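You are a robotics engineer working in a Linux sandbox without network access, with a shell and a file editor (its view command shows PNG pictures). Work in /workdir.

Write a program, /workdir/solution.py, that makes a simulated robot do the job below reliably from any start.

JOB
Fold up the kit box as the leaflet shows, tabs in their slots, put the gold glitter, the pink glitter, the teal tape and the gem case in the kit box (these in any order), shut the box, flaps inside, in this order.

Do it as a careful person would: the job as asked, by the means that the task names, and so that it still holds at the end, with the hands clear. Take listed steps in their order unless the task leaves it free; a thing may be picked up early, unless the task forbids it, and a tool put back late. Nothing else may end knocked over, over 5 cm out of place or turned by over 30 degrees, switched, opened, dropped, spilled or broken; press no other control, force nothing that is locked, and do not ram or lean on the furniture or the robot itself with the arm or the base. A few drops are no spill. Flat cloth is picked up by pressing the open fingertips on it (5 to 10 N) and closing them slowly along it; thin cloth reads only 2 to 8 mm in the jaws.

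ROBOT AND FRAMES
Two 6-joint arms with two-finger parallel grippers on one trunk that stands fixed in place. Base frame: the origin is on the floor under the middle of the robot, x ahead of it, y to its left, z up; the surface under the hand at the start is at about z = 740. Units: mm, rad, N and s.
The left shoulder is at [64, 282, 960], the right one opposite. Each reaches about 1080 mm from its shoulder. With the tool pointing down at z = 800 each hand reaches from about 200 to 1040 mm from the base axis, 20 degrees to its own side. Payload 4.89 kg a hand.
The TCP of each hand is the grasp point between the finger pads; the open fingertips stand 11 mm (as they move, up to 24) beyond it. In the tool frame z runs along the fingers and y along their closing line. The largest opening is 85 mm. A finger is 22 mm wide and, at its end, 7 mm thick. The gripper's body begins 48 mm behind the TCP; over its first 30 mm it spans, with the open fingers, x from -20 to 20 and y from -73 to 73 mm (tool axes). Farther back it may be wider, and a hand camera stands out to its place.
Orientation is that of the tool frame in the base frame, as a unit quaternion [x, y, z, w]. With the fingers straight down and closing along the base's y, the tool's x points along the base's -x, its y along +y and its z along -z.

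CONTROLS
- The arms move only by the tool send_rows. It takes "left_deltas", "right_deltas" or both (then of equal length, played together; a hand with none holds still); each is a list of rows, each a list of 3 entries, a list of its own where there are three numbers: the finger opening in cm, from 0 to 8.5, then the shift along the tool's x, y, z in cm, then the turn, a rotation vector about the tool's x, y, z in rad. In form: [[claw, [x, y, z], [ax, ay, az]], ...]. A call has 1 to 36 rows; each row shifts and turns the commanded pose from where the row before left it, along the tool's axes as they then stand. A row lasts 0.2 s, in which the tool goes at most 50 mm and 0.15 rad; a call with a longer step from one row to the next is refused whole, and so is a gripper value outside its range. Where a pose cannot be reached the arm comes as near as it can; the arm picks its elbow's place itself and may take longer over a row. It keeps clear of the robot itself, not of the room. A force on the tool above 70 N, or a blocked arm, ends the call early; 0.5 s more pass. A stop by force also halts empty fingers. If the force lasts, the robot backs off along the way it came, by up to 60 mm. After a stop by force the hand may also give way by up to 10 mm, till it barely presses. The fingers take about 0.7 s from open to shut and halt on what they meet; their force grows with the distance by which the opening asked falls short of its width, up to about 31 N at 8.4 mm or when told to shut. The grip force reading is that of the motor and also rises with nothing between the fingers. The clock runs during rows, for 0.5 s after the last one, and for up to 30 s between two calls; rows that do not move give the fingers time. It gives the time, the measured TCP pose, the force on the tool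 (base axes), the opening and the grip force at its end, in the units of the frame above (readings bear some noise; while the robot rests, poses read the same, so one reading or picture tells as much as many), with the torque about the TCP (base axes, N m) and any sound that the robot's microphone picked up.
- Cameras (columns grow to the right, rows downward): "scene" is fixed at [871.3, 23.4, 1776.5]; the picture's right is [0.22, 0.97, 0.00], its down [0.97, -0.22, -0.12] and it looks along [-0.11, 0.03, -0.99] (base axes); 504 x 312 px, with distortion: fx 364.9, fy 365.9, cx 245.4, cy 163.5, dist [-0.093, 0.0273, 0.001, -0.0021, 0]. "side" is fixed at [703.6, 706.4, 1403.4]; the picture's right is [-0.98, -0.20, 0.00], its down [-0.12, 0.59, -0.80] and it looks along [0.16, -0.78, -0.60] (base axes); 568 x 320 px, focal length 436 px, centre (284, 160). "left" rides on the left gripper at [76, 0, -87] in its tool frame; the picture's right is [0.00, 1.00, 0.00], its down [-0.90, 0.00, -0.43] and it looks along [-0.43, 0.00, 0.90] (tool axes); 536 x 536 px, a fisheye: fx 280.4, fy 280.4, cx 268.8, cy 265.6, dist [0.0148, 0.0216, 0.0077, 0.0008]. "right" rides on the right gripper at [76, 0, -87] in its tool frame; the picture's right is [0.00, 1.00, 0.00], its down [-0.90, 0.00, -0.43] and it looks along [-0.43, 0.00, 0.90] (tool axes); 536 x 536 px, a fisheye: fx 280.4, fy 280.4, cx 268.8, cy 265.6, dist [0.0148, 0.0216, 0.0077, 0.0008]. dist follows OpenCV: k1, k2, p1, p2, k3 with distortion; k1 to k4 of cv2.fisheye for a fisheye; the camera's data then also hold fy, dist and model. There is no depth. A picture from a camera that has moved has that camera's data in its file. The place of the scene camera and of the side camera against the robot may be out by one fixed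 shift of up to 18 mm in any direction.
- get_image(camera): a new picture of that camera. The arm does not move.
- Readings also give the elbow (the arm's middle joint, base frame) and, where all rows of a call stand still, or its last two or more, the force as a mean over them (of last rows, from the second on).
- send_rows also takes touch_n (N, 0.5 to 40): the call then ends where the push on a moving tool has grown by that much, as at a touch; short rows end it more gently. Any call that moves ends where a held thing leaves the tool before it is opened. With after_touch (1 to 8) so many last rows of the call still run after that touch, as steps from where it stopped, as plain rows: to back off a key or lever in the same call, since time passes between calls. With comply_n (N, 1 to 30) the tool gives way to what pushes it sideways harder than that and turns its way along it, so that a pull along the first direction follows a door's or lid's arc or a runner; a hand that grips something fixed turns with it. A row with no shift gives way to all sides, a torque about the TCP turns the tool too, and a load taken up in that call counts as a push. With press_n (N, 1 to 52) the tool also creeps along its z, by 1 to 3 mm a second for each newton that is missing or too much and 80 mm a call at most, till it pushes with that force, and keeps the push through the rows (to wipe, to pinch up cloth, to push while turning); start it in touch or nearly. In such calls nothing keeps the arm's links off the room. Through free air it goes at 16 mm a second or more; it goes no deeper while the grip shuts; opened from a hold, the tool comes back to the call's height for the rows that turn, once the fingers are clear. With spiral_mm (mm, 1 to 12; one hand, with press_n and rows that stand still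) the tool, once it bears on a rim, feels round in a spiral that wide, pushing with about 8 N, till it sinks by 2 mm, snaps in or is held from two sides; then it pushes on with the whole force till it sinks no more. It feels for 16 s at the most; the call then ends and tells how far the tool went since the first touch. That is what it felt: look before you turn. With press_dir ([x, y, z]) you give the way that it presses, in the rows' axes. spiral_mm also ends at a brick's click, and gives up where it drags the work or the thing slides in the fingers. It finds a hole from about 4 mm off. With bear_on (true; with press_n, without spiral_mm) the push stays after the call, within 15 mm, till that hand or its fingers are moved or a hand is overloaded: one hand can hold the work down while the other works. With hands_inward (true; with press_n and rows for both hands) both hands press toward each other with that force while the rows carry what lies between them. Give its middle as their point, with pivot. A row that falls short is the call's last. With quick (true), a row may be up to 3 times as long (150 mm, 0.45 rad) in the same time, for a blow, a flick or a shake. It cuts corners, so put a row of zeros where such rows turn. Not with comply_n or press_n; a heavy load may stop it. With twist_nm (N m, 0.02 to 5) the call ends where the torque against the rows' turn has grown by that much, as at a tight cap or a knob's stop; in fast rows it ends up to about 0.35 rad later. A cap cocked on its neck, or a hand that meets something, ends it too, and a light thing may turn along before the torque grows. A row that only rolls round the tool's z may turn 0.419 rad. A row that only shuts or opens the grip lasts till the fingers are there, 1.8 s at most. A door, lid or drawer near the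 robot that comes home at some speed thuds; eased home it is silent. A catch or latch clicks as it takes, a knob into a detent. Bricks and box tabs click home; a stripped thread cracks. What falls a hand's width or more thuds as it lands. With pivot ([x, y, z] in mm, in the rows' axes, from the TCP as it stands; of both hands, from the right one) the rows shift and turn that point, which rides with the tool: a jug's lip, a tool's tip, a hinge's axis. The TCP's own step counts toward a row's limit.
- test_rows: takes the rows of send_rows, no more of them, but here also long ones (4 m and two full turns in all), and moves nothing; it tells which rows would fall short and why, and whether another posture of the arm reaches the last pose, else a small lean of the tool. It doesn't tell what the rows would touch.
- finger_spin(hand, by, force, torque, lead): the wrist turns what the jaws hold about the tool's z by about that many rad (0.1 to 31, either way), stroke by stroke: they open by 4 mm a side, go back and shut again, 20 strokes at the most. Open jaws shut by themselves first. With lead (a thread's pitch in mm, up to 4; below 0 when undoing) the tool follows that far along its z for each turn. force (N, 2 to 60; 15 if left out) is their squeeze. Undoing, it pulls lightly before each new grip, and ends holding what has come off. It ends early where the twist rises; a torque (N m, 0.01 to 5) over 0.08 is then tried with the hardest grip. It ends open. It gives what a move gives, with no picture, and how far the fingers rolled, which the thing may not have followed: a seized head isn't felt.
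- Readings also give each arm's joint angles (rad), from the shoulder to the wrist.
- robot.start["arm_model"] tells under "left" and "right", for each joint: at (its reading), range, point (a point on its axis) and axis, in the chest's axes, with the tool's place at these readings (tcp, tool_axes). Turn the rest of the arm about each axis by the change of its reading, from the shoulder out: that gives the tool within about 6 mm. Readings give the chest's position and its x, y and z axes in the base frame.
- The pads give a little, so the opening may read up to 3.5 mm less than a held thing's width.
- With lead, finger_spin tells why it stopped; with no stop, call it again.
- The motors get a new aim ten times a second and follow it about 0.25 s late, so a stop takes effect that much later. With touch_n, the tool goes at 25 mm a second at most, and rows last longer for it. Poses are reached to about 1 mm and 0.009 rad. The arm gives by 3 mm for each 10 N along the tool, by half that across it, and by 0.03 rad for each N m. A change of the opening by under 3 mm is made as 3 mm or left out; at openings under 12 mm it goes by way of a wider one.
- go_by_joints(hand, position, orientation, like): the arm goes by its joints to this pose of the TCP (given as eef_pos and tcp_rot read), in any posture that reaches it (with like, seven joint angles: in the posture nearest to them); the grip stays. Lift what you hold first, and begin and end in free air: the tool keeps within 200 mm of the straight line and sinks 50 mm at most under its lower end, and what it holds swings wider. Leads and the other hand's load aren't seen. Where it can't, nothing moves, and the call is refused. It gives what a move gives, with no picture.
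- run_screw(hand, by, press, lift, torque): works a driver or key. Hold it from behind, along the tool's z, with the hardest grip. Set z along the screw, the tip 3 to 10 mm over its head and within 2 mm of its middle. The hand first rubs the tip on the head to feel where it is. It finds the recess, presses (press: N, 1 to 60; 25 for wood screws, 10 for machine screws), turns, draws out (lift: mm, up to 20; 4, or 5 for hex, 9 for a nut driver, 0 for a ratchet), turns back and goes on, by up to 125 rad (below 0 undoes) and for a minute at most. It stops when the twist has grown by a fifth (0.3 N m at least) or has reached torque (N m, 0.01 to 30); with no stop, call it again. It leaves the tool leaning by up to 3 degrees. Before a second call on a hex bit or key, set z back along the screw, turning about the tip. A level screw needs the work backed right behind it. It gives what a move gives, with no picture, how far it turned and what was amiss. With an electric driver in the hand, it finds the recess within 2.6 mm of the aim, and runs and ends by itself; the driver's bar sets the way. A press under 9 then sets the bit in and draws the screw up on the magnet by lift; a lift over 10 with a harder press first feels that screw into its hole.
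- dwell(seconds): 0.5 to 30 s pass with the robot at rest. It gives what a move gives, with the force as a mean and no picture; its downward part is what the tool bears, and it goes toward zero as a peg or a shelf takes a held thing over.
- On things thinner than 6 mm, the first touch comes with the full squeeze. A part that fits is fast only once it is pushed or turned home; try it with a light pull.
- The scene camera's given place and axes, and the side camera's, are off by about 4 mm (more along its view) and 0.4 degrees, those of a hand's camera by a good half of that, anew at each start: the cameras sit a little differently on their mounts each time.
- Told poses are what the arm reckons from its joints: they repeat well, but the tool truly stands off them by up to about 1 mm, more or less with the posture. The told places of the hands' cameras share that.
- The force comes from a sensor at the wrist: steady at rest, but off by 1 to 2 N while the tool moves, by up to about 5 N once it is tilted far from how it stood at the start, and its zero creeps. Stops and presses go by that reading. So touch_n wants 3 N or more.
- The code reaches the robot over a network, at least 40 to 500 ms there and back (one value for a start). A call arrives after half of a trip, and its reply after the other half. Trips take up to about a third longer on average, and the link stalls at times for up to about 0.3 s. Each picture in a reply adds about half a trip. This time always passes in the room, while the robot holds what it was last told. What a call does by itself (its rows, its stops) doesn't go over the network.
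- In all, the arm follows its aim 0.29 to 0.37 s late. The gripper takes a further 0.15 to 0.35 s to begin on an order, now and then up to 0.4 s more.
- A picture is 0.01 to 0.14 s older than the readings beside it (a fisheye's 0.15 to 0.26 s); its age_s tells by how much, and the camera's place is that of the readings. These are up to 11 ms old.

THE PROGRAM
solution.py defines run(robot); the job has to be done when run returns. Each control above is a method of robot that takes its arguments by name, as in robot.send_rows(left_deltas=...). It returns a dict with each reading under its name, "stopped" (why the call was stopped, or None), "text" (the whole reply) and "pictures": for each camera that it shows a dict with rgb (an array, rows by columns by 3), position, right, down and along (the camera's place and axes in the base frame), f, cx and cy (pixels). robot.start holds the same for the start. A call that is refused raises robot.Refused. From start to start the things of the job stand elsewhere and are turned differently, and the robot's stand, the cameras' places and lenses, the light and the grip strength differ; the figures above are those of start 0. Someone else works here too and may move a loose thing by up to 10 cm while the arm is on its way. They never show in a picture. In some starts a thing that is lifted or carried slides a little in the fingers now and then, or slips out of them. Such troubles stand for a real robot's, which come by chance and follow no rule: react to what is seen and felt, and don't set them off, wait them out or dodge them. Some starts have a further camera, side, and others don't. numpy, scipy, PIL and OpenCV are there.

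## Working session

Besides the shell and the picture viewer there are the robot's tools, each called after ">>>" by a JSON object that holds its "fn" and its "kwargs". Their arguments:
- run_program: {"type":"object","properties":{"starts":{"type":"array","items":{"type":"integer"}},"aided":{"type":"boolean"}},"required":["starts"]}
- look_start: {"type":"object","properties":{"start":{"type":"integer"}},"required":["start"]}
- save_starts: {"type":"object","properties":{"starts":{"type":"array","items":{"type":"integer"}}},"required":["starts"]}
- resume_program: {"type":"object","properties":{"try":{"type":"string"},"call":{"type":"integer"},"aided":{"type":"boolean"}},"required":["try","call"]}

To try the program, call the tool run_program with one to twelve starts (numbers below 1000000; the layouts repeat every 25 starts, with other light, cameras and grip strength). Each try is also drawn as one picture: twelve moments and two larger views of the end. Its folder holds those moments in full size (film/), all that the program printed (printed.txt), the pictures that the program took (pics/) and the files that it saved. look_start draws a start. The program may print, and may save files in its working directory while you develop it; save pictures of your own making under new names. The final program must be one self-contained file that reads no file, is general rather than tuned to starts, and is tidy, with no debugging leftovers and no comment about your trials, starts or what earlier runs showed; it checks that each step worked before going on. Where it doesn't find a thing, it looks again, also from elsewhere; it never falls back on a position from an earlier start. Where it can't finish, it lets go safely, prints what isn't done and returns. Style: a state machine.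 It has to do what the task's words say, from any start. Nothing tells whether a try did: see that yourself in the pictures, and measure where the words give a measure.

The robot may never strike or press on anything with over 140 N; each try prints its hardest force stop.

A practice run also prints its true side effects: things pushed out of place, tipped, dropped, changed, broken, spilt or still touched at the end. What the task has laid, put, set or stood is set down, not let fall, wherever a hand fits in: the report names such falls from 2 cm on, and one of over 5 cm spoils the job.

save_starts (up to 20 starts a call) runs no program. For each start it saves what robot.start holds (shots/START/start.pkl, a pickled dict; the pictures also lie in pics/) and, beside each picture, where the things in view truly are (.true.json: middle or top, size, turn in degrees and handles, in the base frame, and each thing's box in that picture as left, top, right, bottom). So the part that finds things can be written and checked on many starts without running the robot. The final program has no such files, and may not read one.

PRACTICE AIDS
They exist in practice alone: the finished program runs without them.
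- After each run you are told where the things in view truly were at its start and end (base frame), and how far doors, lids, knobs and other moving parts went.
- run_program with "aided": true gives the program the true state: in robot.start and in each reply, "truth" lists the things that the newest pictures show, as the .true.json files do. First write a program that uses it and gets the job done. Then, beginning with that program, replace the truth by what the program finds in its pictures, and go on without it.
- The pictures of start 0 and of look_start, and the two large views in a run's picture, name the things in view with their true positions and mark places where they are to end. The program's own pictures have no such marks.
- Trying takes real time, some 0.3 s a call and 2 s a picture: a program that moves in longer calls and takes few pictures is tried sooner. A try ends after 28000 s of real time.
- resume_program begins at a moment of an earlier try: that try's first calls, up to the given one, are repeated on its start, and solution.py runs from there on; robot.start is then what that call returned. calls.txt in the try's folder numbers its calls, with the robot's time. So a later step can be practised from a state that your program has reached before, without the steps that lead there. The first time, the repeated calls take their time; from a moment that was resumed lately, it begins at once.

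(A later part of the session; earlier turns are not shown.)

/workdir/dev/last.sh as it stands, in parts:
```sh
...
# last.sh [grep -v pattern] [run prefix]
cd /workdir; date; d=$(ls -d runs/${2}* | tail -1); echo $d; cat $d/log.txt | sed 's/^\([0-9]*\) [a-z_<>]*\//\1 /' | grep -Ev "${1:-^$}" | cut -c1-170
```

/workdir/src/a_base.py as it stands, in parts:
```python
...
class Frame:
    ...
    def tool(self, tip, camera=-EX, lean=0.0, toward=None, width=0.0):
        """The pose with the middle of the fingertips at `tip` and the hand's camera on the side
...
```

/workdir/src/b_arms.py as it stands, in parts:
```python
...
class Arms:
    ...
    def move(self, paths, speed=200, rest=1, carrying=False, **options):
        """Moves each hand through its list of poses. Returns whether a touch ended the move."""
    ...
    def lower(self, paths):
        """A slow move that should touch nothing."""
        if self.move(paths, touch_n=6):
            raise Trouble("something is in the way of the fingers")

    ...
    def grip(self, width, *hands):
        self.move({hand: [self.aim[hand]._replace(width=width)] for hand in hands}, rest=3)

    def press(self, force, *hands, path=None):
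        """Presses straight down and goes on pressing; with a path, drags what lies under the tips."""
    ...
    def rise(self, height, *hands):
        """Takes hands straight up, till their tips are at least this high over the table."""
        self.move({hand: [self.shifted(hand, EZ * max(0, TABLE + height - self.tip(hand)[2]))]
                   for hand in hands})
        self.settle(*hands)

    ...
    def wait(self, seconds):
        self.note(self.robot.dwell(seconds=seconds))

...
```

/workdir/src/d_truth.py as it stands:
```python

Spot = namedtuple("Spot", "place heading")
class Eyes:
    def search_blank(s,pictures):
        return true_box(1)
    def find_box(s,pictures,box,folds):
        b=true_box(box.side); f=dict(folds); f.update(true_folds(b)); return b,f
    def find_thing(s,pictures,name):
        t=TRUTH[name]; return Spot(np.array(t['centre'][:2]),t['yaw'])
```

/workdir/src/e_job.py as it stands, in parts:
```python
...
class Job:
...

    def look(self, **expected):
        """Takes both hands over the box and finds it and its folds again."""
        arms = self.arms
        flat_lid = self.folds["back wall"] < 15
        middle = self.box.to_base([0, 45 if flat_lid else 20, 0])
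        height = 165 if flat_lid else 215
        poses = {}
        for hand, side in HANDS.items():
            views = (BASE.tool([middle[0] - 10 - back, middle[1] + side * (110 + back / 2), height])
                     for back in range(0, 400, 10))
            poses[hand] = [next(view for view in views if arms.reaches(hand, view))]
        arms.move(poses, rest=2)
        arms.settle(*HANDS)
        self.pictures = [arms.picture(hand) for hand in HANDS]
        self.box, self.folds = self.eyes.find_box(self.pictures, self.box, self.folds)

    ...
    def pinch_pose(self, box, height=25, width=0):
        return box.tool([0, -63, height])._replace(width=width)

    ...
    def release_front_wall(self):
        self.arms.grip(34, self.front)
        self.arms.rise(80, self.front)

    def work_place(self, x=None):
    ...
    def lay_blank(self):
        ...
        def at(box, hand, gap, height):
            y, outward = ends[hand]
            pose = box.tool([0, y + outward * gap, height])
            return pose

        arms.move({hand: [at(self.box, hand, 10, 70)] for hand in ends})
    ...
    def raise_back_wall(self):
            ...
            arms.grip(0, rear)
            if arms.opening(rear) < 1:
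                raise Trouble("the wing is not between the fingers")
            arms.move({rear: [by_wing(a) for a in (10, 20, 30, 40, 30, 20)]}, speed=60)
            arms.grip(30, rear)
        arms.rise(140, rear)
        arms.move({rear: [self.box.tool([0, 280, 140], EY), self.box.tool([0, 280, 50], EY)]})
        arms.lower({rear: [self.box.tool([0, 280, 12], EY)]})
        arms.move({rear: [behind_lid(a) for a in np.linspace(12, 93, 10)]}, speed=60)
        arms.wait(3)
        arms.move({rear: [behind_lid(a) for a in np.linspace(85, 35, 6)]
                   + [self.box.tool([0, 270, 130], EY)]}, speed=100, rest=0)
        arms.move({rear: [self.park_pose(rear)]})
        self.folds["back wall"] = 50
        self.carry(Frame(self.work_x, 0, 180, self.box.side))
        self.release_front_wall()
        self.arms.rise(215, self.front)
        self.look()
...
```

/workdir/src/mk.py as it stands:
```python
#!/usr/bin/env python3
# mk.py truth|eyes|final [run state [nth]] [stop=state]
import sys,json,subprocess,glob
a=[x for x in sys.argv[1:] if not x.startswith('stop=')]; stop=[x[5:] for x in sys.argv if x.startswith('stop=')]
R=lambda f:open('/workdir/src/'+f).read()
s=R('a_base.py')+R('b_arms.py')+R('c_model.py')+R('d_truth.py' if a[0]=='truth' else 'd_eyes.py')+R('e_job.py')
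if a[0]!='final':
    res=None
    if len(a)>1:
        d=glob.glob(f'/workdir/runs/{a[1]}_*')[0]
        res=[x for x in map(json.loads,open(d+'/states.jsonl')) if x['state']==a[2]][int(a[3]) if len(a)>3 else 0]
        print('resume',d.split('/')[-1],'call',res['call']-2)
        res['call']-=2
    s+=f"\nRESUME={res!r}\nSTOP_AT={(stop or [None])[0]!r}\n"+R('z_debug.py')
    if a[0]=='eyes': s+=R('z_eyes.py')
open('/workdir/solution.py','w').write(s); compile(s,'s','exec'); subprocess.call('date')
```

View /workdir/runs/034_start1/film.png

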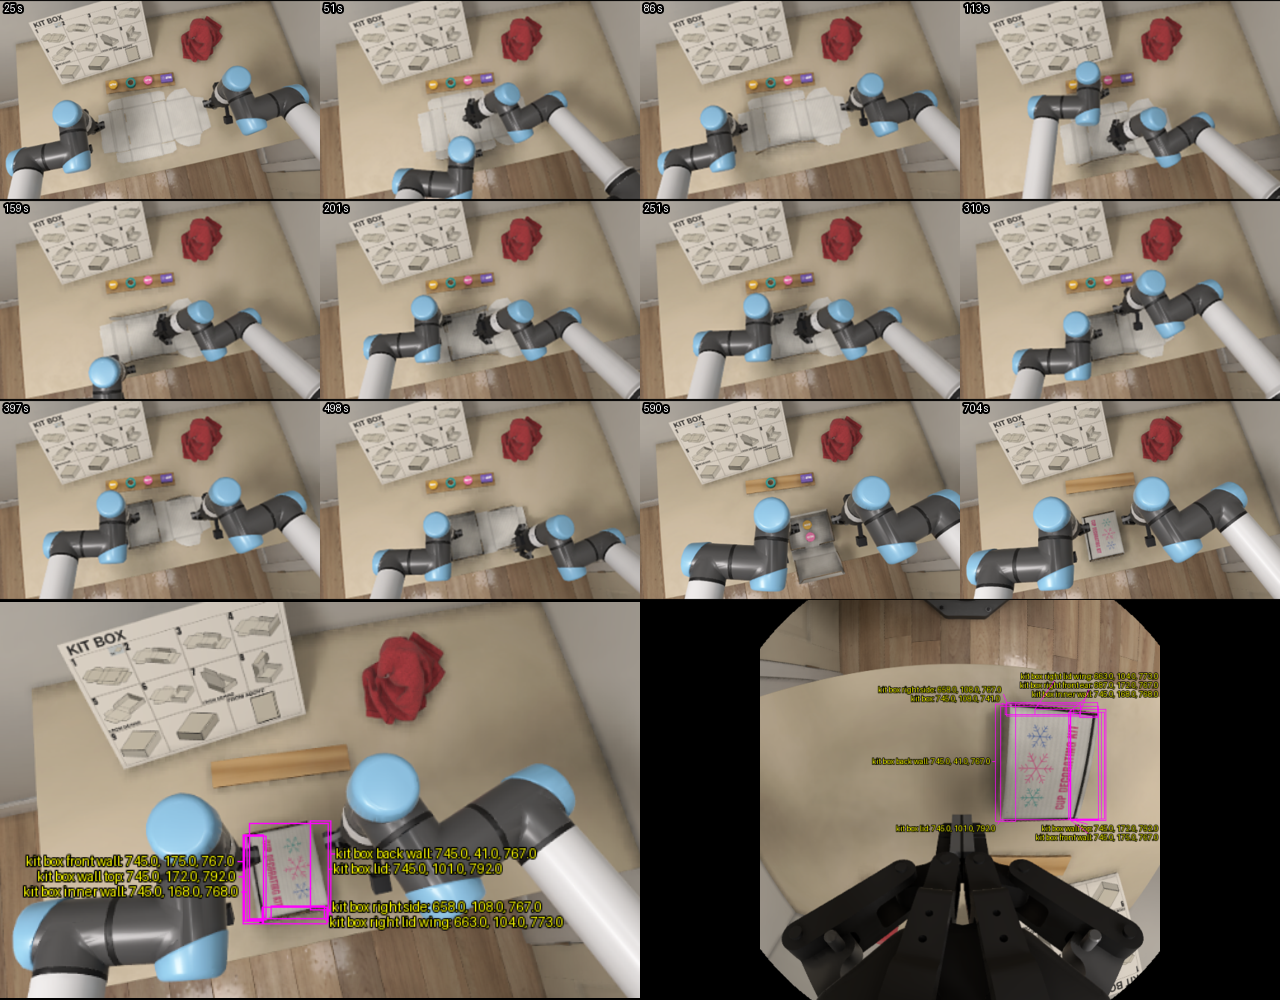

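```bash
cd /workdir/src; python3 - <<'E'
s=open('e_job.py').read()
s=s.replace('''        self.arms.grip(34, self.front)
        self.arms.rise(80, self.front)
''','''        """Lets go, and presses the tabs home again: every pinch eases them a little."""
        arms, front = self.arms, self.front
        arms.grip(34, front)
        arms.rise(62, front)
        arms.move({front: [self.pinch_pose(self.box, 62)]}, rest=3)
        arms.lower({front: [self.pinch_pose(self.box, 57)]})
        arms.press(30, front)
        arms.rise(90, front)
''')
s=s.replace("np.linspace(12, 93, 10)]}, speed=60)\n        arms.wait(3)","np.linspace(12, 95, 10)]}, speed=60)\n        arms.wait(5)")
s=s.replace('''            pose = box.tool([0, y + outward * gap, height])
            return pose
''','''            return box.tool([0, y + outward * gap, height])
''')
s=s.replace("def look(self, **expected):","def look(self):")
open('e_job.py','w').write(s)
E
./mk.py truth
```

```text
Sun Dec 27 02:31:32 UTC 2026
```

>>> {"fn": "run_program", "kwargs": {"starts": [0,7,21,12], "aided": true}}

```text
start 0: the program ran to its end; ended at 727 s after 324 calls; force stops 0; side effects: none; picture: runs/035_start0/film.png
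truly, at the start (base frame, mm): kit box middle [772.0, -138.0, 741.0], turned -3.0 degrees; gold glitter middle [981.0, 127.0, 758.0], turned -88.0 degrees; kit box inside top [772.0, -136.0, 743.0], turned -3.0 degrees; pink glitter middle [986.0, -23.0, 758.0], turned -88.0 degrees; teal tape middle [983.0, 52.0, 757.0], turned -88.0 degrees; gem case middle [988.0, -103.0, 757.0], turned -88.0 degrees; kit box left front ear middle [656.0, -225.0, 741.0], turned to -0.0 degrees (shut 90.0, open 0.0); kit box inner wall middle [764.0, -286.0, 741.0], turned to -0.0 degrees (shut 90.0, open 0.0); kit box wall top middle [766.0, -258.0, 741.0], turned to -0.0 degrees (shut 90.0, open 0.0); kit box front wall middle [767.0, -230.0, 741.0], turned to -0.0 degrees (shut 90.0, open 0.0); kit box left side middle [660.0, -132.0, 741.0], turned to -0.0 degrees (shut 90.0, open 0.0); kit box right front ear middle [879.0, -236.0, 741.0], turned to -0.0 degrees (shut 90.0, open 0.0); kit box left back ear middle [665.0, -41.0, 741.0], turned to 0.0 degrees (shut 90.0, open 0.0); kit box back wall middle [777.0, -46.0, 741.0], turned to -0.0 degrees (shut 90.0, open 0.0); kit box lid flap middle [785.0, 122.0, 741.0], turned to 0.0 degrees (shut 90.0, open 0.0); kit box right side middle [883.0, -144.0, 741.0], turned to -0.0 degrees (shut 90.0, open 0.0)
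truly, at the end (base frame, mm): kit box middle [746.0, -106.0, 741.0], turned 0.0 degrees; gold glitter middle [745.0, -134.0, 753.0], turned 180.0 degrees; kit box inside top [746.0, -105.0, 743.0], turned 0.0 degrees; pink glitter middle [745.0, -80.0, 753.0], turned -180.0 degrees; teal tape middle [794.0, -105.0, 752.0], turned 90.0 degrees; gem case middle [698.0, -105.0, 752.0], turned -91.0 degrees; kit box wall top middle [746.0, -170.0, 792.0], turned to 80.4 degrees (shut 90.0, open 0.0); kit box lid flap middle [746.0, -162.0, 774.0], turned to 89.0 degrees (shut 90.0, open 0.0); kit box lid middle [746.0, -100.0, 793.0], turned to 90.7 degrees (shut 90.0, open 0.0); kit box inner wall middle [746.0, -166.0, 768.0], turned to 98.7 degrees (shut 90.0, open 0.0); kit box front wall middle [746.0, -173.0, 767.0], turned to 89.5 degrees (shut 90.0, open 0.0); kit box left front ear middle [688.0, -170.0, 767.0], turned to 89.6 degrees (shut 90.0, open 0.0); kit box back wall middle [745.0, -39.0, 767.0], turned to 88.1 degrees (shut 90.0, open 0.0); kit box right front ear middle [804.0, -170.0, 767.0], turned to 89.6 degrees (shut 90.0, open 0.0); kit box left back ear middle [686.0, -43.0, 767.0], turned to 89.5 degrees (shut 90.0, open 0.0); kit box right back ear middle [804.0, -43.0, 767.0], turned to 89.5 degrees (shut 90.0, open 0.0)
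truly, parts that move: kit box left front ear turns from 90 (shut) to 0 (open) degrees: -0 at the start, -27.9 to 150.1 on the way, 89.6 at the end; kit box inner wall turns from 90 (shut) to 0 (open) degrees: -0 at the start, -0 to 123.3 on the way, 98.7 at the end; kit box wall top turns from 90 (shut) to 0 (open) degrees: -0 at the start, -0 to 81.6 on the way, 80.4 at the end; kit box front wall turns from 90 (shut) to 0 (open) degrees: -0 at the start, -0.2 to 90.6 on the way, 89.5 at the end; kit box left side turns from 90 (shut) to 0 (open) degrees: -0 at the start, -0 to 146.5 on the way, 88.8 at the end; kit box right front ear turns from 90 (shut) to 0 (open) degrees: -0 at the start, -26.9 to 145.9 on the way, 89.6 at the end; kit box left back ear turns from 90 (shut) to 0 (open) degrees: 0 at the start, -27.9 to 152.7 on the way, 89.5 at the end; kit box back wall turns from 90 (shut) to 0 (open) degrees: -0 at the start, -0.7 to 90.5 on the way, 88.1 at the end

start 7: the program ran to its end; ended at 10 s after 8 calls; force stops 0; side effects: none; picture: runs/035_start7/film.png
truly, at the start (base frame, mm): kit box middle [809.0, -320.0, 741.0], turned 71.0 degrees; gold glitter middle [797.0, -8.0, 758.0], turned -40.0 degrees; kit box inside top [807.0, -319.0, 743.0], turned 71.0 degrees; pink glitter middle [912.0, -105.0, 758.0], turned -40.0 degrees; teal tape middle [855.0, -56.0, 757.0], turned -40.0 degrees; gem case middle [973.0, -156.0, 757.0], turned -40.0 degrees; kit box left back ear middle [686.0, -396.0, 741.0], turned to 0.0 degrees (shut 90.0, open 0.0); kit box left lid wing middle [605.0, -356.0, 741.0], turned to 0.0 degrees (shut 90.0, open 0.0); kit box left side middle [772.0, -425.0, 741.0], turned to 0.0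 degrees (shut 90.0, open 0.0); kit box back wall middle [722.0, -290.0, 741.0], turned to -0.0 degrees (shut 90.0, open 0.0); kit box lid middle [640.0, -262.0, 741.0], turned to -0.0 degrees (shut 90.0, open 0.0); kit box lid flap middle [563.0, -235.0, 741.0], turned to 0.0 degrees (shut 90.0, open 0.0); kit box left front ear middle [860.0, -455.0, 741.0], turned to -0.0 degrees (shut 90.0, open 0.0); kit box right lid wing middle [670.0, -166.0, 741.0], turned to 0.0 degrees (shut 90.0, open 0.0); kit box right back ear middle [759.0, -185.0, 741.0], turned to 0.0 degrees (shut 90.0, open 0.0); kit box front wall middle [896.0, -350.0, 741.0], turned to -0.0 degrees (shut 90.0, open 0.0)
truly, at the end (base frame, mm): kit box middle [809.0, -320.0, 741.0], turned 71.0 degrees; gold glitter middle [797.0, -8.0, 758.0], turned -40.0 degrees; kit box inside top [807.0, -319.0, 743.0], turned 71.0 degrees; pink glitter middle [912.0, -105.0, 758.0], turned -40.0 degrees; teal tape middle [855.0, -56.0, 757.0], turned -40.0 degrees; gem case middle [973.0, -156.0, 757.0], turned -40.0 degrees; kit box lid flap middle [563.0, -235.0, 741.0], turned to 0.0 degrees (shut 90.0, open 0.0); kit box inner wall middle [949.0, -368.0, 741.0], turned to -0.0 degrees (shut 90.0, open 0.0); kit box wall top middle [922.0, -359.0, 741.0], turned to -0.0 degrees (shut 90.0, open 0.0); kit box front wall middle [896.0, -350.0, 741.0], turned to -0.0 degrees (shut 90.0, open 0.0); kit box lid middle [640.0, -262.0, 741.0], turned to -0.0 degrees (shut 90.0, open 0.0); kit box left front ear middle [860.0, -455.0, 741.0], turned to -0.0 degrees (shut 90.0, open 0.0); kit box right lid wing middle [670.0, -166.0, 741.0], turned to 0.0 degrees (shut 90.0, open 0.0); kit box right front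 ear middle [932.0, -244.0, 741.0], turned to -0.0 degrees (shut 90.0, open 0.0); kit box left lid wing middle [605.0, -356.0, 741.0], turned to 0.0 degrees (shut 90.0, open 0.0); kit box left side middle [772.0, -425.0, 741.0], turned to 0.0 degrees (shut 90.0, open 0.0)
truly, parts that move: kit box left back ear turns from 90 (shut) to 0 (open) degrees: 0 at the start, 0 to 0 on the way, 0 at the end; kit box left lid wing turns from 90 (shut) to 0 (open) degrees: 0 at the start, 0 to 0 on the way, 0 at the end; kit box left side turns from 90 (shut) to 0 (open) degrees: 0 at the start, 0 to 0 on the way, 0 at the end; kit box back wall turns from 90 (shut) to 0 (open) degrees: -0 at the start, -0 to -0 on the way, -0 at the end; kit box lid turns from 90 (shut) to 0 (open) degrees: -0 at the start, -0 to -0 on the way, -0 at the end; kit box lid flap turns from 90 (shut) to 0 (open) degrees: 0 at the start, 0 to 0 on the way, 0 at the end; kit box left front ear turns from 90 (shut) to 0 (open) degrees: -0 at the start, -0 to -0 on the way, -0 at the end; kit box right lid wing turns from 90 (shut) to 0 (open) degrees: 0 at the start, 0 to 0 on the way, 0 at the end

start 21: the program ran to its end; ended at 805 s after 319 calls; force stops 0; side effects: none; picture: runs/035_start21/film.png
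truly, at the start (base frame, mm): kit box middle [781.0, -253.0, 741.0], turned 26.0 degrees; gold glitter middle [994.0, 128.0, 758.0], turned -81.0 degrees; kit box inside top [780.0, -251.0, 743.0], turned 26.0 degrees; pink glitter middle [1017.0, -21.0, 758.0], turned -81.0 degrees; teal tape middle [1005.0, 54.0, 757.0], turned -81.0 degrees; gem case middle [1029.0, -100.0, 757.0], turned -81.0 degrees; kit box left back ear middle [641.0, -219.0, 741.0], turned to 0.0 degrees (shut 90.0, open 0.0); kit box left side middle [680.0, -301.0, 741.0], turned to -0.0 degrees (shut 90.0, open 0.0); kit box left lid wing middle [612.0, -133.0, 741.0], turned to 0.0 degrees (shut 90.0, open 0.0); kit box left front ear middle [721.0, -384.0, 741.0], turned to -0.0 degrees (shut 90.0, open 0.0); kit box back wall middle [741.0, -170.0, 741.0], turned to -0.0 degrees (shut 90.0, open 0.0); kit box lid middle [703.0, -92.0, 741.0], turned to -0.0 degrees (shut 90.0, open 0.0); kit box lid flap middle [668.0, -18.0, 741.0], turned to 0.0 degrees (shut 90.0, open 0.0); kit box front wall middle [821.0, -335.0, 741.0], turned to -0.0 degrees (shut 90.0, open 0.0); kit box wall top middle [833.0, -361.0, 741.0], turned to -0.0 degrees (shut 90.0, open 0.0); kit box inner wall middle [845.0, -386.0, 741.0], turned to 0.0 degrees (shut 90.0, open 0.0)
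truly, at the end (base frame, mm): kit box middle [746.0, -108.0, 741.0], turned 0.0 degrees; gold glitter middle [745.0, -135.0, 753.0], turned 179.0 degrees; kit box inside top [746.0, -106.0, 743.0], turned 0.0 degrees; pink glitter middle [745.0, -82.0, 753.0], turned 180.0 degrees; teal tape middle [795.0, -106.0, 752.0], turned 90.0 degrees; gem case middle [698.0, -107.0, 752.0], turned -92.0 degrees; kit box wall top middle [745.0, -172.0, 792.0], turned to 83.8 degrees (shut 90.0, open 0.0); kit box lid middle [746.0, -101.0, 791.0], turned to 92.7 degrees (shut 90.0, open 0.0); kit box lid flap middle [745.0, -163.0, 770.0], turned to 87.0 degrees (shut 90.0, open 0.0); kit box inner wall middle [745.0, -168.0, 768.0], turned to 95.3 degrees (shut 90.0, open 0.0); kit box front wall middle [745.0, -175.0, 767.0], turned to 89.5 degrees (shut 90.0, open 0.0); kit box left front ear middle [688.0, -171.0, 767.0], turned to 89.6 degrees (shut 90.0, open 0.0); kit box back wall middle [746.0, -40.0, 767.0], turned to 87.6 degrees (shut 90.0, open 0.0); kit box right front ear middle [803.0, -172.0, 767.0], turned to 89.6 degrees (shut 90.0, open 0.0); kit box left back ear middle [687.0, -44.0, 767.0], turned to 89.4 degrees (shut 90.0, open 0.0); kit box right back ear middle [805.0, -45.0, 767.0], turned to 89.4 degrees (shut 90.0, open 0.0)
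truly, parts that move: kit box left back ear turns from 90 (shut) to 0 (open) degrees: 0 at the start, -25.5 to 151.9 on the way, 89.4 at the end; kit box left side turns from 90 (shut) to 0 (open) degrees: -0 at the start, -0 to 145.3 on the way, 89.1 at the end; kit box left lid wing turns from 90 (shut) to 0 (open) degrees: 0 at the start, 0 to 158.5 on the way, 90 at the end; kit box left front ear turns from 90 (shut) to 0 (open) degrees: -0 at the start, -25.5 to 146.1 on the way, 89.6 at the end; kit box back wall turns from 90 (shut) to 0 (open) degrees: -0 at the start, -1.2 to 90.5 on the way, 87.6 at the end; kit box lid turns from 90 (shut) to 0 (open) degrees: -0 at the start, -1.1 to 92.7 on the way, 92.7 at the end; kit box lid flap turns from 90 (shut) to 0 (open) degrees: 0 at the start, 0 to 114.1 on the way, 87 at the end; kit box front wall turns from 90 (shut) to 0 (open) degrees: -0 at the start, -0.1 to 90.5 on the way, 89.5 at the end

start 12: the program ran to its end; ended at 848 s after 331 calls; force stops 0; side effects: none; picture: runs/035_start12/film.png
truly, at the start (base frame, mm): kit box middle [775.0, -196.0, 741.0], turned -154.0 degrees; gold glitter middle [975.0, -99.0, 758.0], turned 95.0 degrees; kit box inside top [775.0, -198.0, 743.0], turned -154.0 degrees; pink glitter middle [963.0, 50.0, 758.0], turned 95.0 degrees; teal tape middle [969.0, -25.0, 757.0], turned 95.0 degrees; gem case middle [956.0, 130.0, 757.0], turned 95.0 degrees; kit box right back ear middle [714.0, -327.0, 741.0], turned to 0.0 degrees (shut 90.0, open 0.0); kit box right lid wing middle [763.0, -403.0, 741.0], turned to 0.0 degrees (shut 90.0, open 0.0); kit box right side middle [674.0, -245.0, 741.0], turned to -0.0 degrees (shut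 90.0, open 0.0); kit box back wall middle [815.0, -279.0, 741.0], turned to -0.0 degrees (shut 90.0, open 0.0); kit box lid middle [852.0, -357.0, 741.0], turned to -0.0 degrees (shut 90.0, open 0.0); kit box right front ear middle [634.0, -162.0, 741.0], turned to -0.0 degrees (shut 90.0, open 0.0); kit box lid flap middle [888.0, -430.0, 741.0], turned to 0.0 degrees (shut 90.0, open 0.0); kit box front wall middle [734.0, -114.0, 741.0], turned to -0.0 degrees (shut 90.0, open 0.0); kit box wall top middle [722.0, -88.0, 741.0], turned to -0.0 degrees (shut 90.0, open 0.0); kit box left lid wing middle [944.0, -315.0, 741.0], turned to 0.0 degrees (shut 90.0, open 0.0)
truly, at the end (base frame, mm): kit box middle [744.0, 109.0, 741.0], turned 180.0 degrees; gold glitter middle [743.0, 137.0, 753.0], turned -179.0 degrees; kit box inside top [744.0, 107.0, 743.0], turned 180.0 degrees; pink glitter middle [743.0, 83.0, 753.0], turned 180.0 degrees; teal tape middle [790.0, 107.0, 752.0], turned -90.0 degrees; gem case middle [695.0, 109.0, 752.0], turned 90.0 degrees; kit box wall top middle [744.0, 172.0, 792.0], turned to 83.3 degrees (shut 90.0, open 0.0); kit box lid middle [744.0, 102.0, 792.0], turned to 90.9 degrees (shut 90.0, open 0.0); kit box lid flap middle [744.0, 164.0, 772.0], turned to 88.9 degrees (shut 90.0, open 0.0); kit box inner wall middle [744.0, 168.0, 768.0], turned to 95.9 degrees (shut 90.0, open 0.0); kit box front wall middle [744.0, 176.0, 767.0], turned to 89.5 degrees (shut 90.0, open 0.0); kit box right front ear middle [687.0, 172.0, 767.0], turned to 89.6 degrees (shut 90.0, open 0.0); kit box back wall middle [744.0, 41.0, 767.0], turned to 88.4 degrees (shut 90.0, open 0.0); kit box left front ear middle [802.0, 172.0, 767.0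], turned to 89.6 degrees (shut 90.0, open 0.0); kit box right back ear middle [685.0, 45.0, 767.0], turned to 89.5 degrees (shut 90.0, open 0.0); kit box left back ear middle [803.0, 45.0, 767.0], turned to 89.5 degrees (shut 90.0, open 0.0)
truly, parts that move: kit box right back ear turns from 90 (shut) to 0 (open) degrees: 0 at the start, -24.9 to 151.8 on the way, 89.5 at the end; kit box right lid wing turns from 90 (shut) to 0 (open) degrees: 0 at the start, 0 to 157.3 on the way, 89.9 at the end; kit box right side turns from 90 (shut) to 0 (open) degrees: -0 at the start, -0 to 145.1 on the way, 89 at the end; kit box back wall turns from 90 (shut) to 0 (open) degrees: -0 at the start, -0.6 to 90.5 on the way, 88.4 at the end; kit box lid turns from 90 (shut) to 0 (open) degrees: -0 at the start, -0.9 to 90.9 on the way, 90.9 at the end; kit box right front ear turns from 90 (shut) to 0 (open) degrees: -0 at the start, -24.9 to 148.2 on the way, 89.6 at the end; kit box lid flap turns from 90 (shut) to 0 (open) degrees: 0 at the start, 0 to 113.1 on the way, 88.9 at the end; kit box front wall turns from 90 (shut) to 0 (open) degrees: -0 at the start, -0.2 to 90.6 on the way, 89.5 at the end
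```

```bash
cd /workdir; for s in 0 21 12; do echo "--- $s"; cat runs/035_start$s/log.txt | sed 's/^\([0-9]*\) [a-z_<>]*\//\1 /' | grep -E 'WT=|IW=|heard|TROUBLE|STOP' | cut -c1-150 | tail -n +8; done; cat runs/035_start7/log.txt | cut -c1-250; grep -A6 'release_front_wall/grip' runs/035_start0/log.txt | sed 's/^\([0-9]*\) [a-z_<>]*\//\1 /' | head -16
```

```text
--- 0
101 fold_front_wall:565 L(2,45,7.5)f(0,2,24) F(52,-53,37.8)f(-2,1,15)w37.1 |2,0,0 IW=119
102 fold_front_wall:565 L(2,45,7.5)f(1,2,24) F(52,-54,34.8)f(-6,5,27)w36.4 |2,0,0 WT=17
103 fold_front_wall:565 L(2,45,7.5)f(1,1,25) F(53,-53,25.1)f(-3,13,19)w39.4 |2,0,0 IW=123 WT=31
104 fold_front_wall:565 L(3,44,7.6)f(2,-3,25) F(52,-56,21.3)f(1,16,14)w38.4 |2,-2,-0 WT=43 fS=87
105 grip:202 L(3,44,7.6)f(1,-2,26) F(52,-66,14.1)f(3,-1,2)w9.2 |2,-2,0 WT=58 nS=88 STOP stopped in row 4 (right hand): the held thing left the tool; t
107 rise:217 L(-1,44,80.8)f(0,-2,1) F(52,-62,13.8)f(1,-1,5)w9.2 |3,2,0 IW=120
112 grip:202 L(-53,-70,54.1)f(0,-11,41) F(52,-65,12.6)f(0,3,-1)w13.6 |3,1,-1 IW=111 WT=69
113 fold_front_wall:583 L(-53,-70,53.9)f(0,-10,40) F(52,-65,12.3)f(0,3,-1)w13.6 |3,1,-1 WT=71
114 press:210 L(-53,-67,53.4)f(1,-4,12) |6,2,-3 IW=108
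118 grip:202 L(-53,-67,52.6)f(-3,-2,42) F(52,-65,12.4)w13.3 |6,2,-4 IW=100 WT=79 heard: click, click
232 raise_back_wall:657 L(-0,62,151.1) |0,0,0 IW=102 LID=14
237 grip:202 F(0,-63,26.1)w34.3 |-0,1,0 WT=76
241 press:210 F(0,-65,53.1)f(-0,1,29) |0,0,0 t2 IW=98 WT=81
--- 21
100 fold_front_wall:565 L(3,46,7.5)f(-3,5,25) F(52,-51,34.7)f(-2,-2,4)w38.4 |2,1,0 FW=90 IW=123 STOP stopped in row 4 (right hand): the held thing lef
102 fold_front_wall:565 L(3,46,7.8)f(-1,3,24) F(52,-51,29.2)f(-3,10,17)w39.2 |2,1,0 WT=18 IW=126
103 fold_front_wall:565 L(3,45,7.6)f(1,-1,24) F(52,-53,21.1)f(-3,14,11)w40.7 |3,-1,-0 WT=32 fS=87
104 fold_front_wall:565 L(4,44,7.7)f(1,-1,25) F(52,-55,20.7)f(-1,-2,3)w38.4 |3,-1,-0 WT=43 IW=122 STOP stopped in row 3 (right hand): the held thing l
105 fold_front_wall:565 L(4,44,7.7)f(1,-2,24) F(52,-56,18.7)f(-1,-0,3)w33.6 |3,-1,-0 WT=50 STOP stopped in row 5 (right hand): the held thing left the
107 grip:202 L(4,44,7.7)f(0,-1,25) F(52,-64,13.1)f(0,-1,3)w9.2 |3,-1,-0 WT=58
109 fold_front_wall:576 L(-54,-63,78.6)f(-4,-2,-2) |3,-1,-0 IW=120
111 press:210 L(-53,-64,62.1)f(-8,3,35) |3,-1,0 t1 WT=61
112 fold_front_wall:581 L(-53,-65,61.8)f(-9,1,40) F(52,-66,12.8)f(4,2,0)w9.2 |3,-2,-0 t2 IW=117
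113 grip:202 L(-53,-66,59.1)f(-7,-1,39) F(52,-67,12.6)w13.2 |4,-2,-0 t3 nS=89 WT=90 IW=90 fS=89 heard: click, click
141 grip:202 F(-0,-63,25.8)w33.6 |0,0,0 WT=87
170 grip:202 F(0,-63,25.0)w9.7 |0,0,0 IW=94
222 raise_back_wall:652 L(-80,178,60.1)w2.8 |1,-1,0 WT=84
225 raise_back_wall:655 L(1,280,50.2) |0,0,0 IW=96
--- 12
101 fold_front_wall:565 F(52,-53,36.8)f(-2,2,13)w37.2 L(3,45,6.7)f(-1,7,25) |2,0,1 IW=118
102 fold_front_wall:565 F(52,-53,33.6)f(-4,4,24)w36.7 L(3,45,6.7)f(0,7,24) |2,0,0 WT=19
103 fold_front_wall:565 F(52,-54,25.7)f(-2,11,20)w38.4 L(3,44,6.7)f(0,6,24) |2,0,0 nS=86 WT=32 IW=121 fS=86
104 fold_front_wall:565 F(52,-63,14.3)f(2,-0,1)w13.9 L(3,44,6.9)f(0,4,25) |2,-1,1 WT=52 STOP stopped in row 3 (left hand): the held thing left the too
106 grip:202 F(52,-65,13.6)f(0,-3,1)w9.2 L(3,44,6.9)f(1,4,25) |2,-1,1 WT=58
112 grip:202 F(52,-66,12.9)f(-1,2,-2)w13.6 L(-54,-70,54.3)f(-0,-10,40) |3,0,1 WT=66 IW=114
114 press:210 L(-53,-66,53.5)f(1,-5,12) |6,1,4 WT=69 IW=109
118 grip:202 F(52,-66,12.2)w12.8 L(-53,-66,52.8)f(-2,-2,41) |7,1,4 nS=89 WT=78 IW=101 fS=89
120 press:210 L(-53,-66,52.7)f(1,-5,12) |7,1,4 heard: click, click
131 press:210 F(1,-62,52.6)f(-6,-0,30) |12,-2,9 WT=82 IW=97
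242 carry:366 F(62,106,25.3)f(-0,0,3)w9.5 |-1,106,-90 IW=99
243 grip:202 F(0,-63,26.7)w34.3 |1,-0,0 WT=80
247 press:210 F(1,-64,52.3)f(-3,1,29) |1,-0,0 t2 WT=84 IW=95
324 shut_lid:788 F(-0,-91,65.5)w40.0 |-1,-2,0 FL=98 STOP stopped in row 4 (right hand): the held thing left the tool; the comma
== survey after call 0 t=0
1 survey:477 l(559,330,259.8)w85.2 r(560,-330,260.2)w85.2
5 survey/look:330 L(107,134,164.4) F(-108,19,163.9) |0,0,0
== lay_blank after call 7 t=7
8 lay_blank:506 L(23,264,89.7) F(-21,-143,90.1) |0,0,0 STOP stopped in row 10 (left hand): the arm was blocked (arm near the other
!! TROUBLE lay_blank out of reach
Traceback (most recent call last):
  File "solution.py", line 894, in run
    try: _run(Spy(robot))
         ~~~~^^^^^^^^^^^^
  File "solution.py", line 804, in run
    state = getattr(job, state)()
  File "solution.py", line 887, in traced
    try: return f(s)
                ~^^^
  File "solution.py", line 506, in lay_blank
    arms.move({hand: [at(self.box, hand, 10, 70)] for hand in ends})
    ~~~~~~~~~^^^^^^^^^^^^^^^^^^^^^^^^^^^^^^^^^^^^^^^^^^^^^^^^^^^^^^^
  File "solution.py", line 184, in move
    raise Trouble(stop)
<run_path>.Trouble: out of reach

== end 9.6
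121 grip:202 F(52,-65,13.5)w34.3 |7,3,-5
122 rise:217 F(52,-66,61.8)w34.3 |7,3,-5
123 release_front_wall:374 F(0,-63,61.6)f(3,0,-1) |7,3,-5
124 lower:195 F(0,-63,57.7) |7,3,-5
125 press:210 F(0,-62,52.8)f(-8,0,30) |7,3,-5
126 rise:217 L(-52,-66,92.9)f(-2,0,12) F(2,-63,69.4)f(5,-1,-12) |8,3,-5
127 look:330 L(-9,156,164.6) F(-11,-64,171.3) |8,3,-5
--
146 grip:202 F(-0,-63,25.5)w34.3 |-0,1,0
147 rise:217 F(-0,-63,61.8)w34.3 |-0,1,0
148 release_front_wall:374 F(-0,-63,61.0) |-0,1,0
149 lower:195 F(-0,-63,57.0) |-0,1,0
150 press:210 F(0,-62,53.0)f(-7,1,28) |-0,1,0
151 rise:217 F(-0,-62,75.5) |-0,1,0
152 look:330 L(-11,155,164.9) F(-10,-65,165.0) |-0,1,0
--
```

```bash
cd /workdir; for s in 0 12; do cat runs/035_start$s/log.txt | sed 's/^\([0-9]*\) [a-z_<>]*\//\1 /' | awk '$1>=99 && $1<=133' | cut -c1-150; echo; done | grep -v 'look:'
```

```text
99 fold_front_wall:562 L(2,45,7.5)f(-0,2,24) F(52,-54,56.3)f(-1,1,5)w46.9 |2,0,0 IW=70 WT=12 FW=90 fFE=90
100 fold_front_wall:565 L(2,45,7.5)f(-0,2,24) F(52,-52,44.3)f(1,0,5)w40.8 |2,0,0 IW=98
101 fold_front_wall:565 L(2,45,7.5)f(0,2,24) F(52,-53,37.8)f(-2,1,15)w37.1 |2,0,0 IW=119
102 fold_front_wall:565 L(2,45,7.5)f(1,2,24) F(52,-54,34.8)f(-6,5,27)w36.4 |2,0,0 WT=17
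103 fold_front_wall:565 L(2,45,7.5)f(1,1,25) F(53,-53,25.1)f(-3,13,19)w39.4 |2,0,0 IW=123 WT=31
104 fold_front_wall:565 L(3,44,7.6)f(2,-3,25) F(52,-56,21.3)f(1,16,14)w38.4 |2,-2,-0 WT=43 fS=87
105 grip:202 L(3,44,7.6)f(1,-2,26) F(52,-66,14.1)f(3,-1,2)w9.2 |2,-2,0 WT=58 nS=88 STOP stopped in row 4 (right hand): the held thing left the tool; t
106 grip:202 L(2,44,7.6)f(1,-1,25) F(52,-65,14.1)f(-0,-8,3)w9.2 |2,-2,0
107 rise:217 L(-1,44,80.8)f(0,-2,1) F(52,-62,13.8)f(1,-1,5)w9.2 |3,2,0 IW=120
108 fold_front_wall:576 L(-53,-64,79.7) F(52,-62,13.8)f(1,0,6)w9.2 |2,2,0
109 lower:195 L(-54,-64,69.5)f(1,-1,1) F(52,-62,13.8)f(1,-0,5)w9.2 |2,2,0
110 press:210 L(-53,-69,55.9)f(2,-10,26) |2,2,0
111 fold_front_wall:581 L(-53,-71,55.0)f(-0,-10,40) F(52,-63,13.8)f(4,6,3)w9.2 |3,1,-0
112 grip:202 L(-53,-70,54.1)f(0,-11,41) F(52,-65,12.6)f(0,3,-1)w13.6 |3,1,-1 IW=111 WT=69
113 fold_front_wall:583 L(-53,-70,53.9)f(0,-10,40) F(52,-65,12.3)f(0,3,-1)w13.6 |3,1,-1 WT=71
114 press:210 L(-53,-67,53.4)f(1,-4,12) |6,2,-3 IW=108
115 grip:202 L(-53,-67,53.3)f(0,-5,12) F(52,-64,12.6)f(1,4,0)w10.5 |6,2,-4
116 press:210 L(-53,-67,53.2)f(-3,-3,40) F(52,-64,12.5)f(3,5,0)w10.5 |6,2,-3 t1
117 fold_front_wall:581 L(-53,-68,53.0)f(-3,-4,42) F(52,-65,12.5)f(4,10,0)w10.5 |6,2,-4 t1
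118 grip:202 L(-53,-67,52.6)f(-3,-2,42) F(52,-65,12.4)w13.3 |6,2,-4 IW=100 WT=79 heard: click, click
119 fold_front_wall:583 L(-53,-67,52.6)f(-3,-2,42) F(52,-65,12.3)w13.3 |7,2,-4
120 rise:217 L(-52,-65,85.9) |7,3,-5
121 grip:202 F(52,-65,13.5)w34.3 |7,3,-5
122 rise:217 F(52,-66,61.8)w34.3 |7,3,-5
123 release_front_wall:374 F(0,-63,61.6)f(3,0,-1) |7,3,-5
124 lower:195 F(0,-63,57.7) |7,3,-5
125 press:210 F(0,-62,52.8)f(-8,0,30) |7,3,-5
126 rise:217 L(-52,-66,92.9)f(-2,0,12) F(2,-63,69.4)f(5,-1,-12) |8,3,-5
130 pinch_front_wall:357 L(60,170,109.5) F(0,-63,70.6)w34.0 |0,0,0
131 lower:195 F(0,-63,25.6)w34.0 |0,0,0
132 grip:202 F(-0,-63,24.5)w9.5 |-0,1,0
133 carry:366 F(-21,-75,24.3)w9.5 |-26,-11,4

99 fold_front_wall:562 F(52,-53,57.0)f(3,-1,4)w47.6 L(3,45,6.7)f(-1,6,24) |2,0,1 nFE=91 FW=91 WT=12 IW=68 fFE=91
100 fold_front_wall:565 F(52,-52,43.9)f(-0,1,5)w40.0 L(3,45,6.7)f(-0,6,24) |2,0,1 IW=100
101 fold_front_wall:565 F(52,-53,36.8)f(-2,2,13)w37.2 L(3,45,6.7)f(-1,7,25) |2,0,1 IW=118
102 fold_front_wall:565 F(52,-53,33.6)f(-4,4,24)w36.7 L(3,45,6.7)f(0,7,24) |2,0,0 WT=19
103 fold_front_wall:565 F(52,-54,25.7)f(-2,11,20)w38.4 L(3,44,6.7)f(0,6,24) |2,0,0 nS=86 WT=32 IW=121 fS=86
104 fold_front_wall:565 F(52,-63,14.3)f(2,-0,1)w13.9 L(3,44,6.9)f(0,4,25) |2,-1,1 WT=52 STOP stopped in row 3 (left hand): the held thing left the too
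105 fold_front_wall:565 F(52,-63,14.2)f(0,1,3)w13.9 L(3,44,6.9)f(1,3,25) |2,-1,1
106 grip:202 F(52,-65,13.6)f(0,-3,1)w9.2 L(3,44,6.9)f(1,4,25) |2,-1,1 WT=58
107 rise:217 L(0,43,80.7) |2,0,0
108 fold_front_wall:576 L(-54,-64,79.1) |2,0,0
109 lower:195 L(-54,-63,69.3)f(2,1,1) |2,0,0
110 press:210 L(-54,-64,60.9)f(-2,3,37) |2,0,0 t1
111 fold_front_wall:581 F(53,-64,13.3)f(4,5,0)w9.2 L(-53,-67,59.2)f(0,-3,40) |3,0,0
112 grip:202 F(52,-66,12.9)f(-1,2,-2)w13.6 L(-54,-70,54.3)f(-0,-10,40) |3,0,1 WT=66 IW=114
113 fold_front_wall:583 F(52,-66,12.9)f(-0,2,-2)w13.6 L(-54,-70,54.0)f(-0,-10,40) |3,0,1
114 press:210 L(-53,-66,53.5)f(1,-5,12) |6,1,4 WT=69 IW=109
115 grip:202 F(52,-66,12.9)f(1,3,-1)w10.4 L(-53,-66,53.5)f(1,-5,12) |7,1,4
116 press:210 L(-53,-66,53.3)f(-3,-2,42) |7,2,4
117 fold_front_wall:581 F(52,-66,12.6)f(3,7,-1)w10.4 L(-54,-67,53.3)f(-2,-3,42) |7,1,4 t1
118 grip:202 F(52,-66,12.2)w12.8 L(-53,-66,52.8)f(-2,-2,41) |7,1,4 nS=89 WT=78 IW=101 fS=89
119 fold_front_wall:583 F(52,-66,12.2)w12.8 L(-53,-66,52.7)f(-2,-2,41) |7,1,4
120 press:210 L(-53,-66,52.7)f(1,-5,12) |7,1,4 heard: click, click
121 grip:202 F(53,-66,12.0)f(1,4,-0)w10.0 L(-53,-65,52.9)f(0,-5,12) |7,1,5
122 press:210 F(53,-65,12.0)f(3,5,0)w10.0 L(-53,-66,52.8)f(-3,-1,42) |7,2,4 t1
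123 fold_front_wall:581 F(53,-69,12.1)f(5,8,-1)w11.2 L(-53,-67,52.8)f(-3,-3,42) |9,-1,6 t1
124 grip:202 F(52,-71,12.5)f(1,4,-2)w13.6 L(-53,-67,52.8)f(-3,-2,42) |9,-1,6
125 fold_front_wall:583 F(52,-71,12.6)f(1,4,-2)w13.6 L(-53,-67,52.8)f(-3,-2,42) |9,-1,6
126 rise:217 L(-51,-63,84.5)f(2,1,-0) |12,-2,9
127 grip:202 F(52,-72,13.5)w34.3 |12,-2,9
128 rise:217 F(53,-72,62.6)w34.3 |12,-2,9
129 release_front_wall:374 F(1,-63,60.9)f(2,-0,-3) |12,-2,9
130 lower:195 F(1,-63,56.8) |12,-2,9
131 press:210 F(1,-62,52.6)f(-6,-0,30) |12,-2,9 WT=82 IW=97
132 rise:217 F(2,-63,69.3)f(5,-1,-14) L(-52,-64,92.5)f(-3,2,14) |12,-2,9
```

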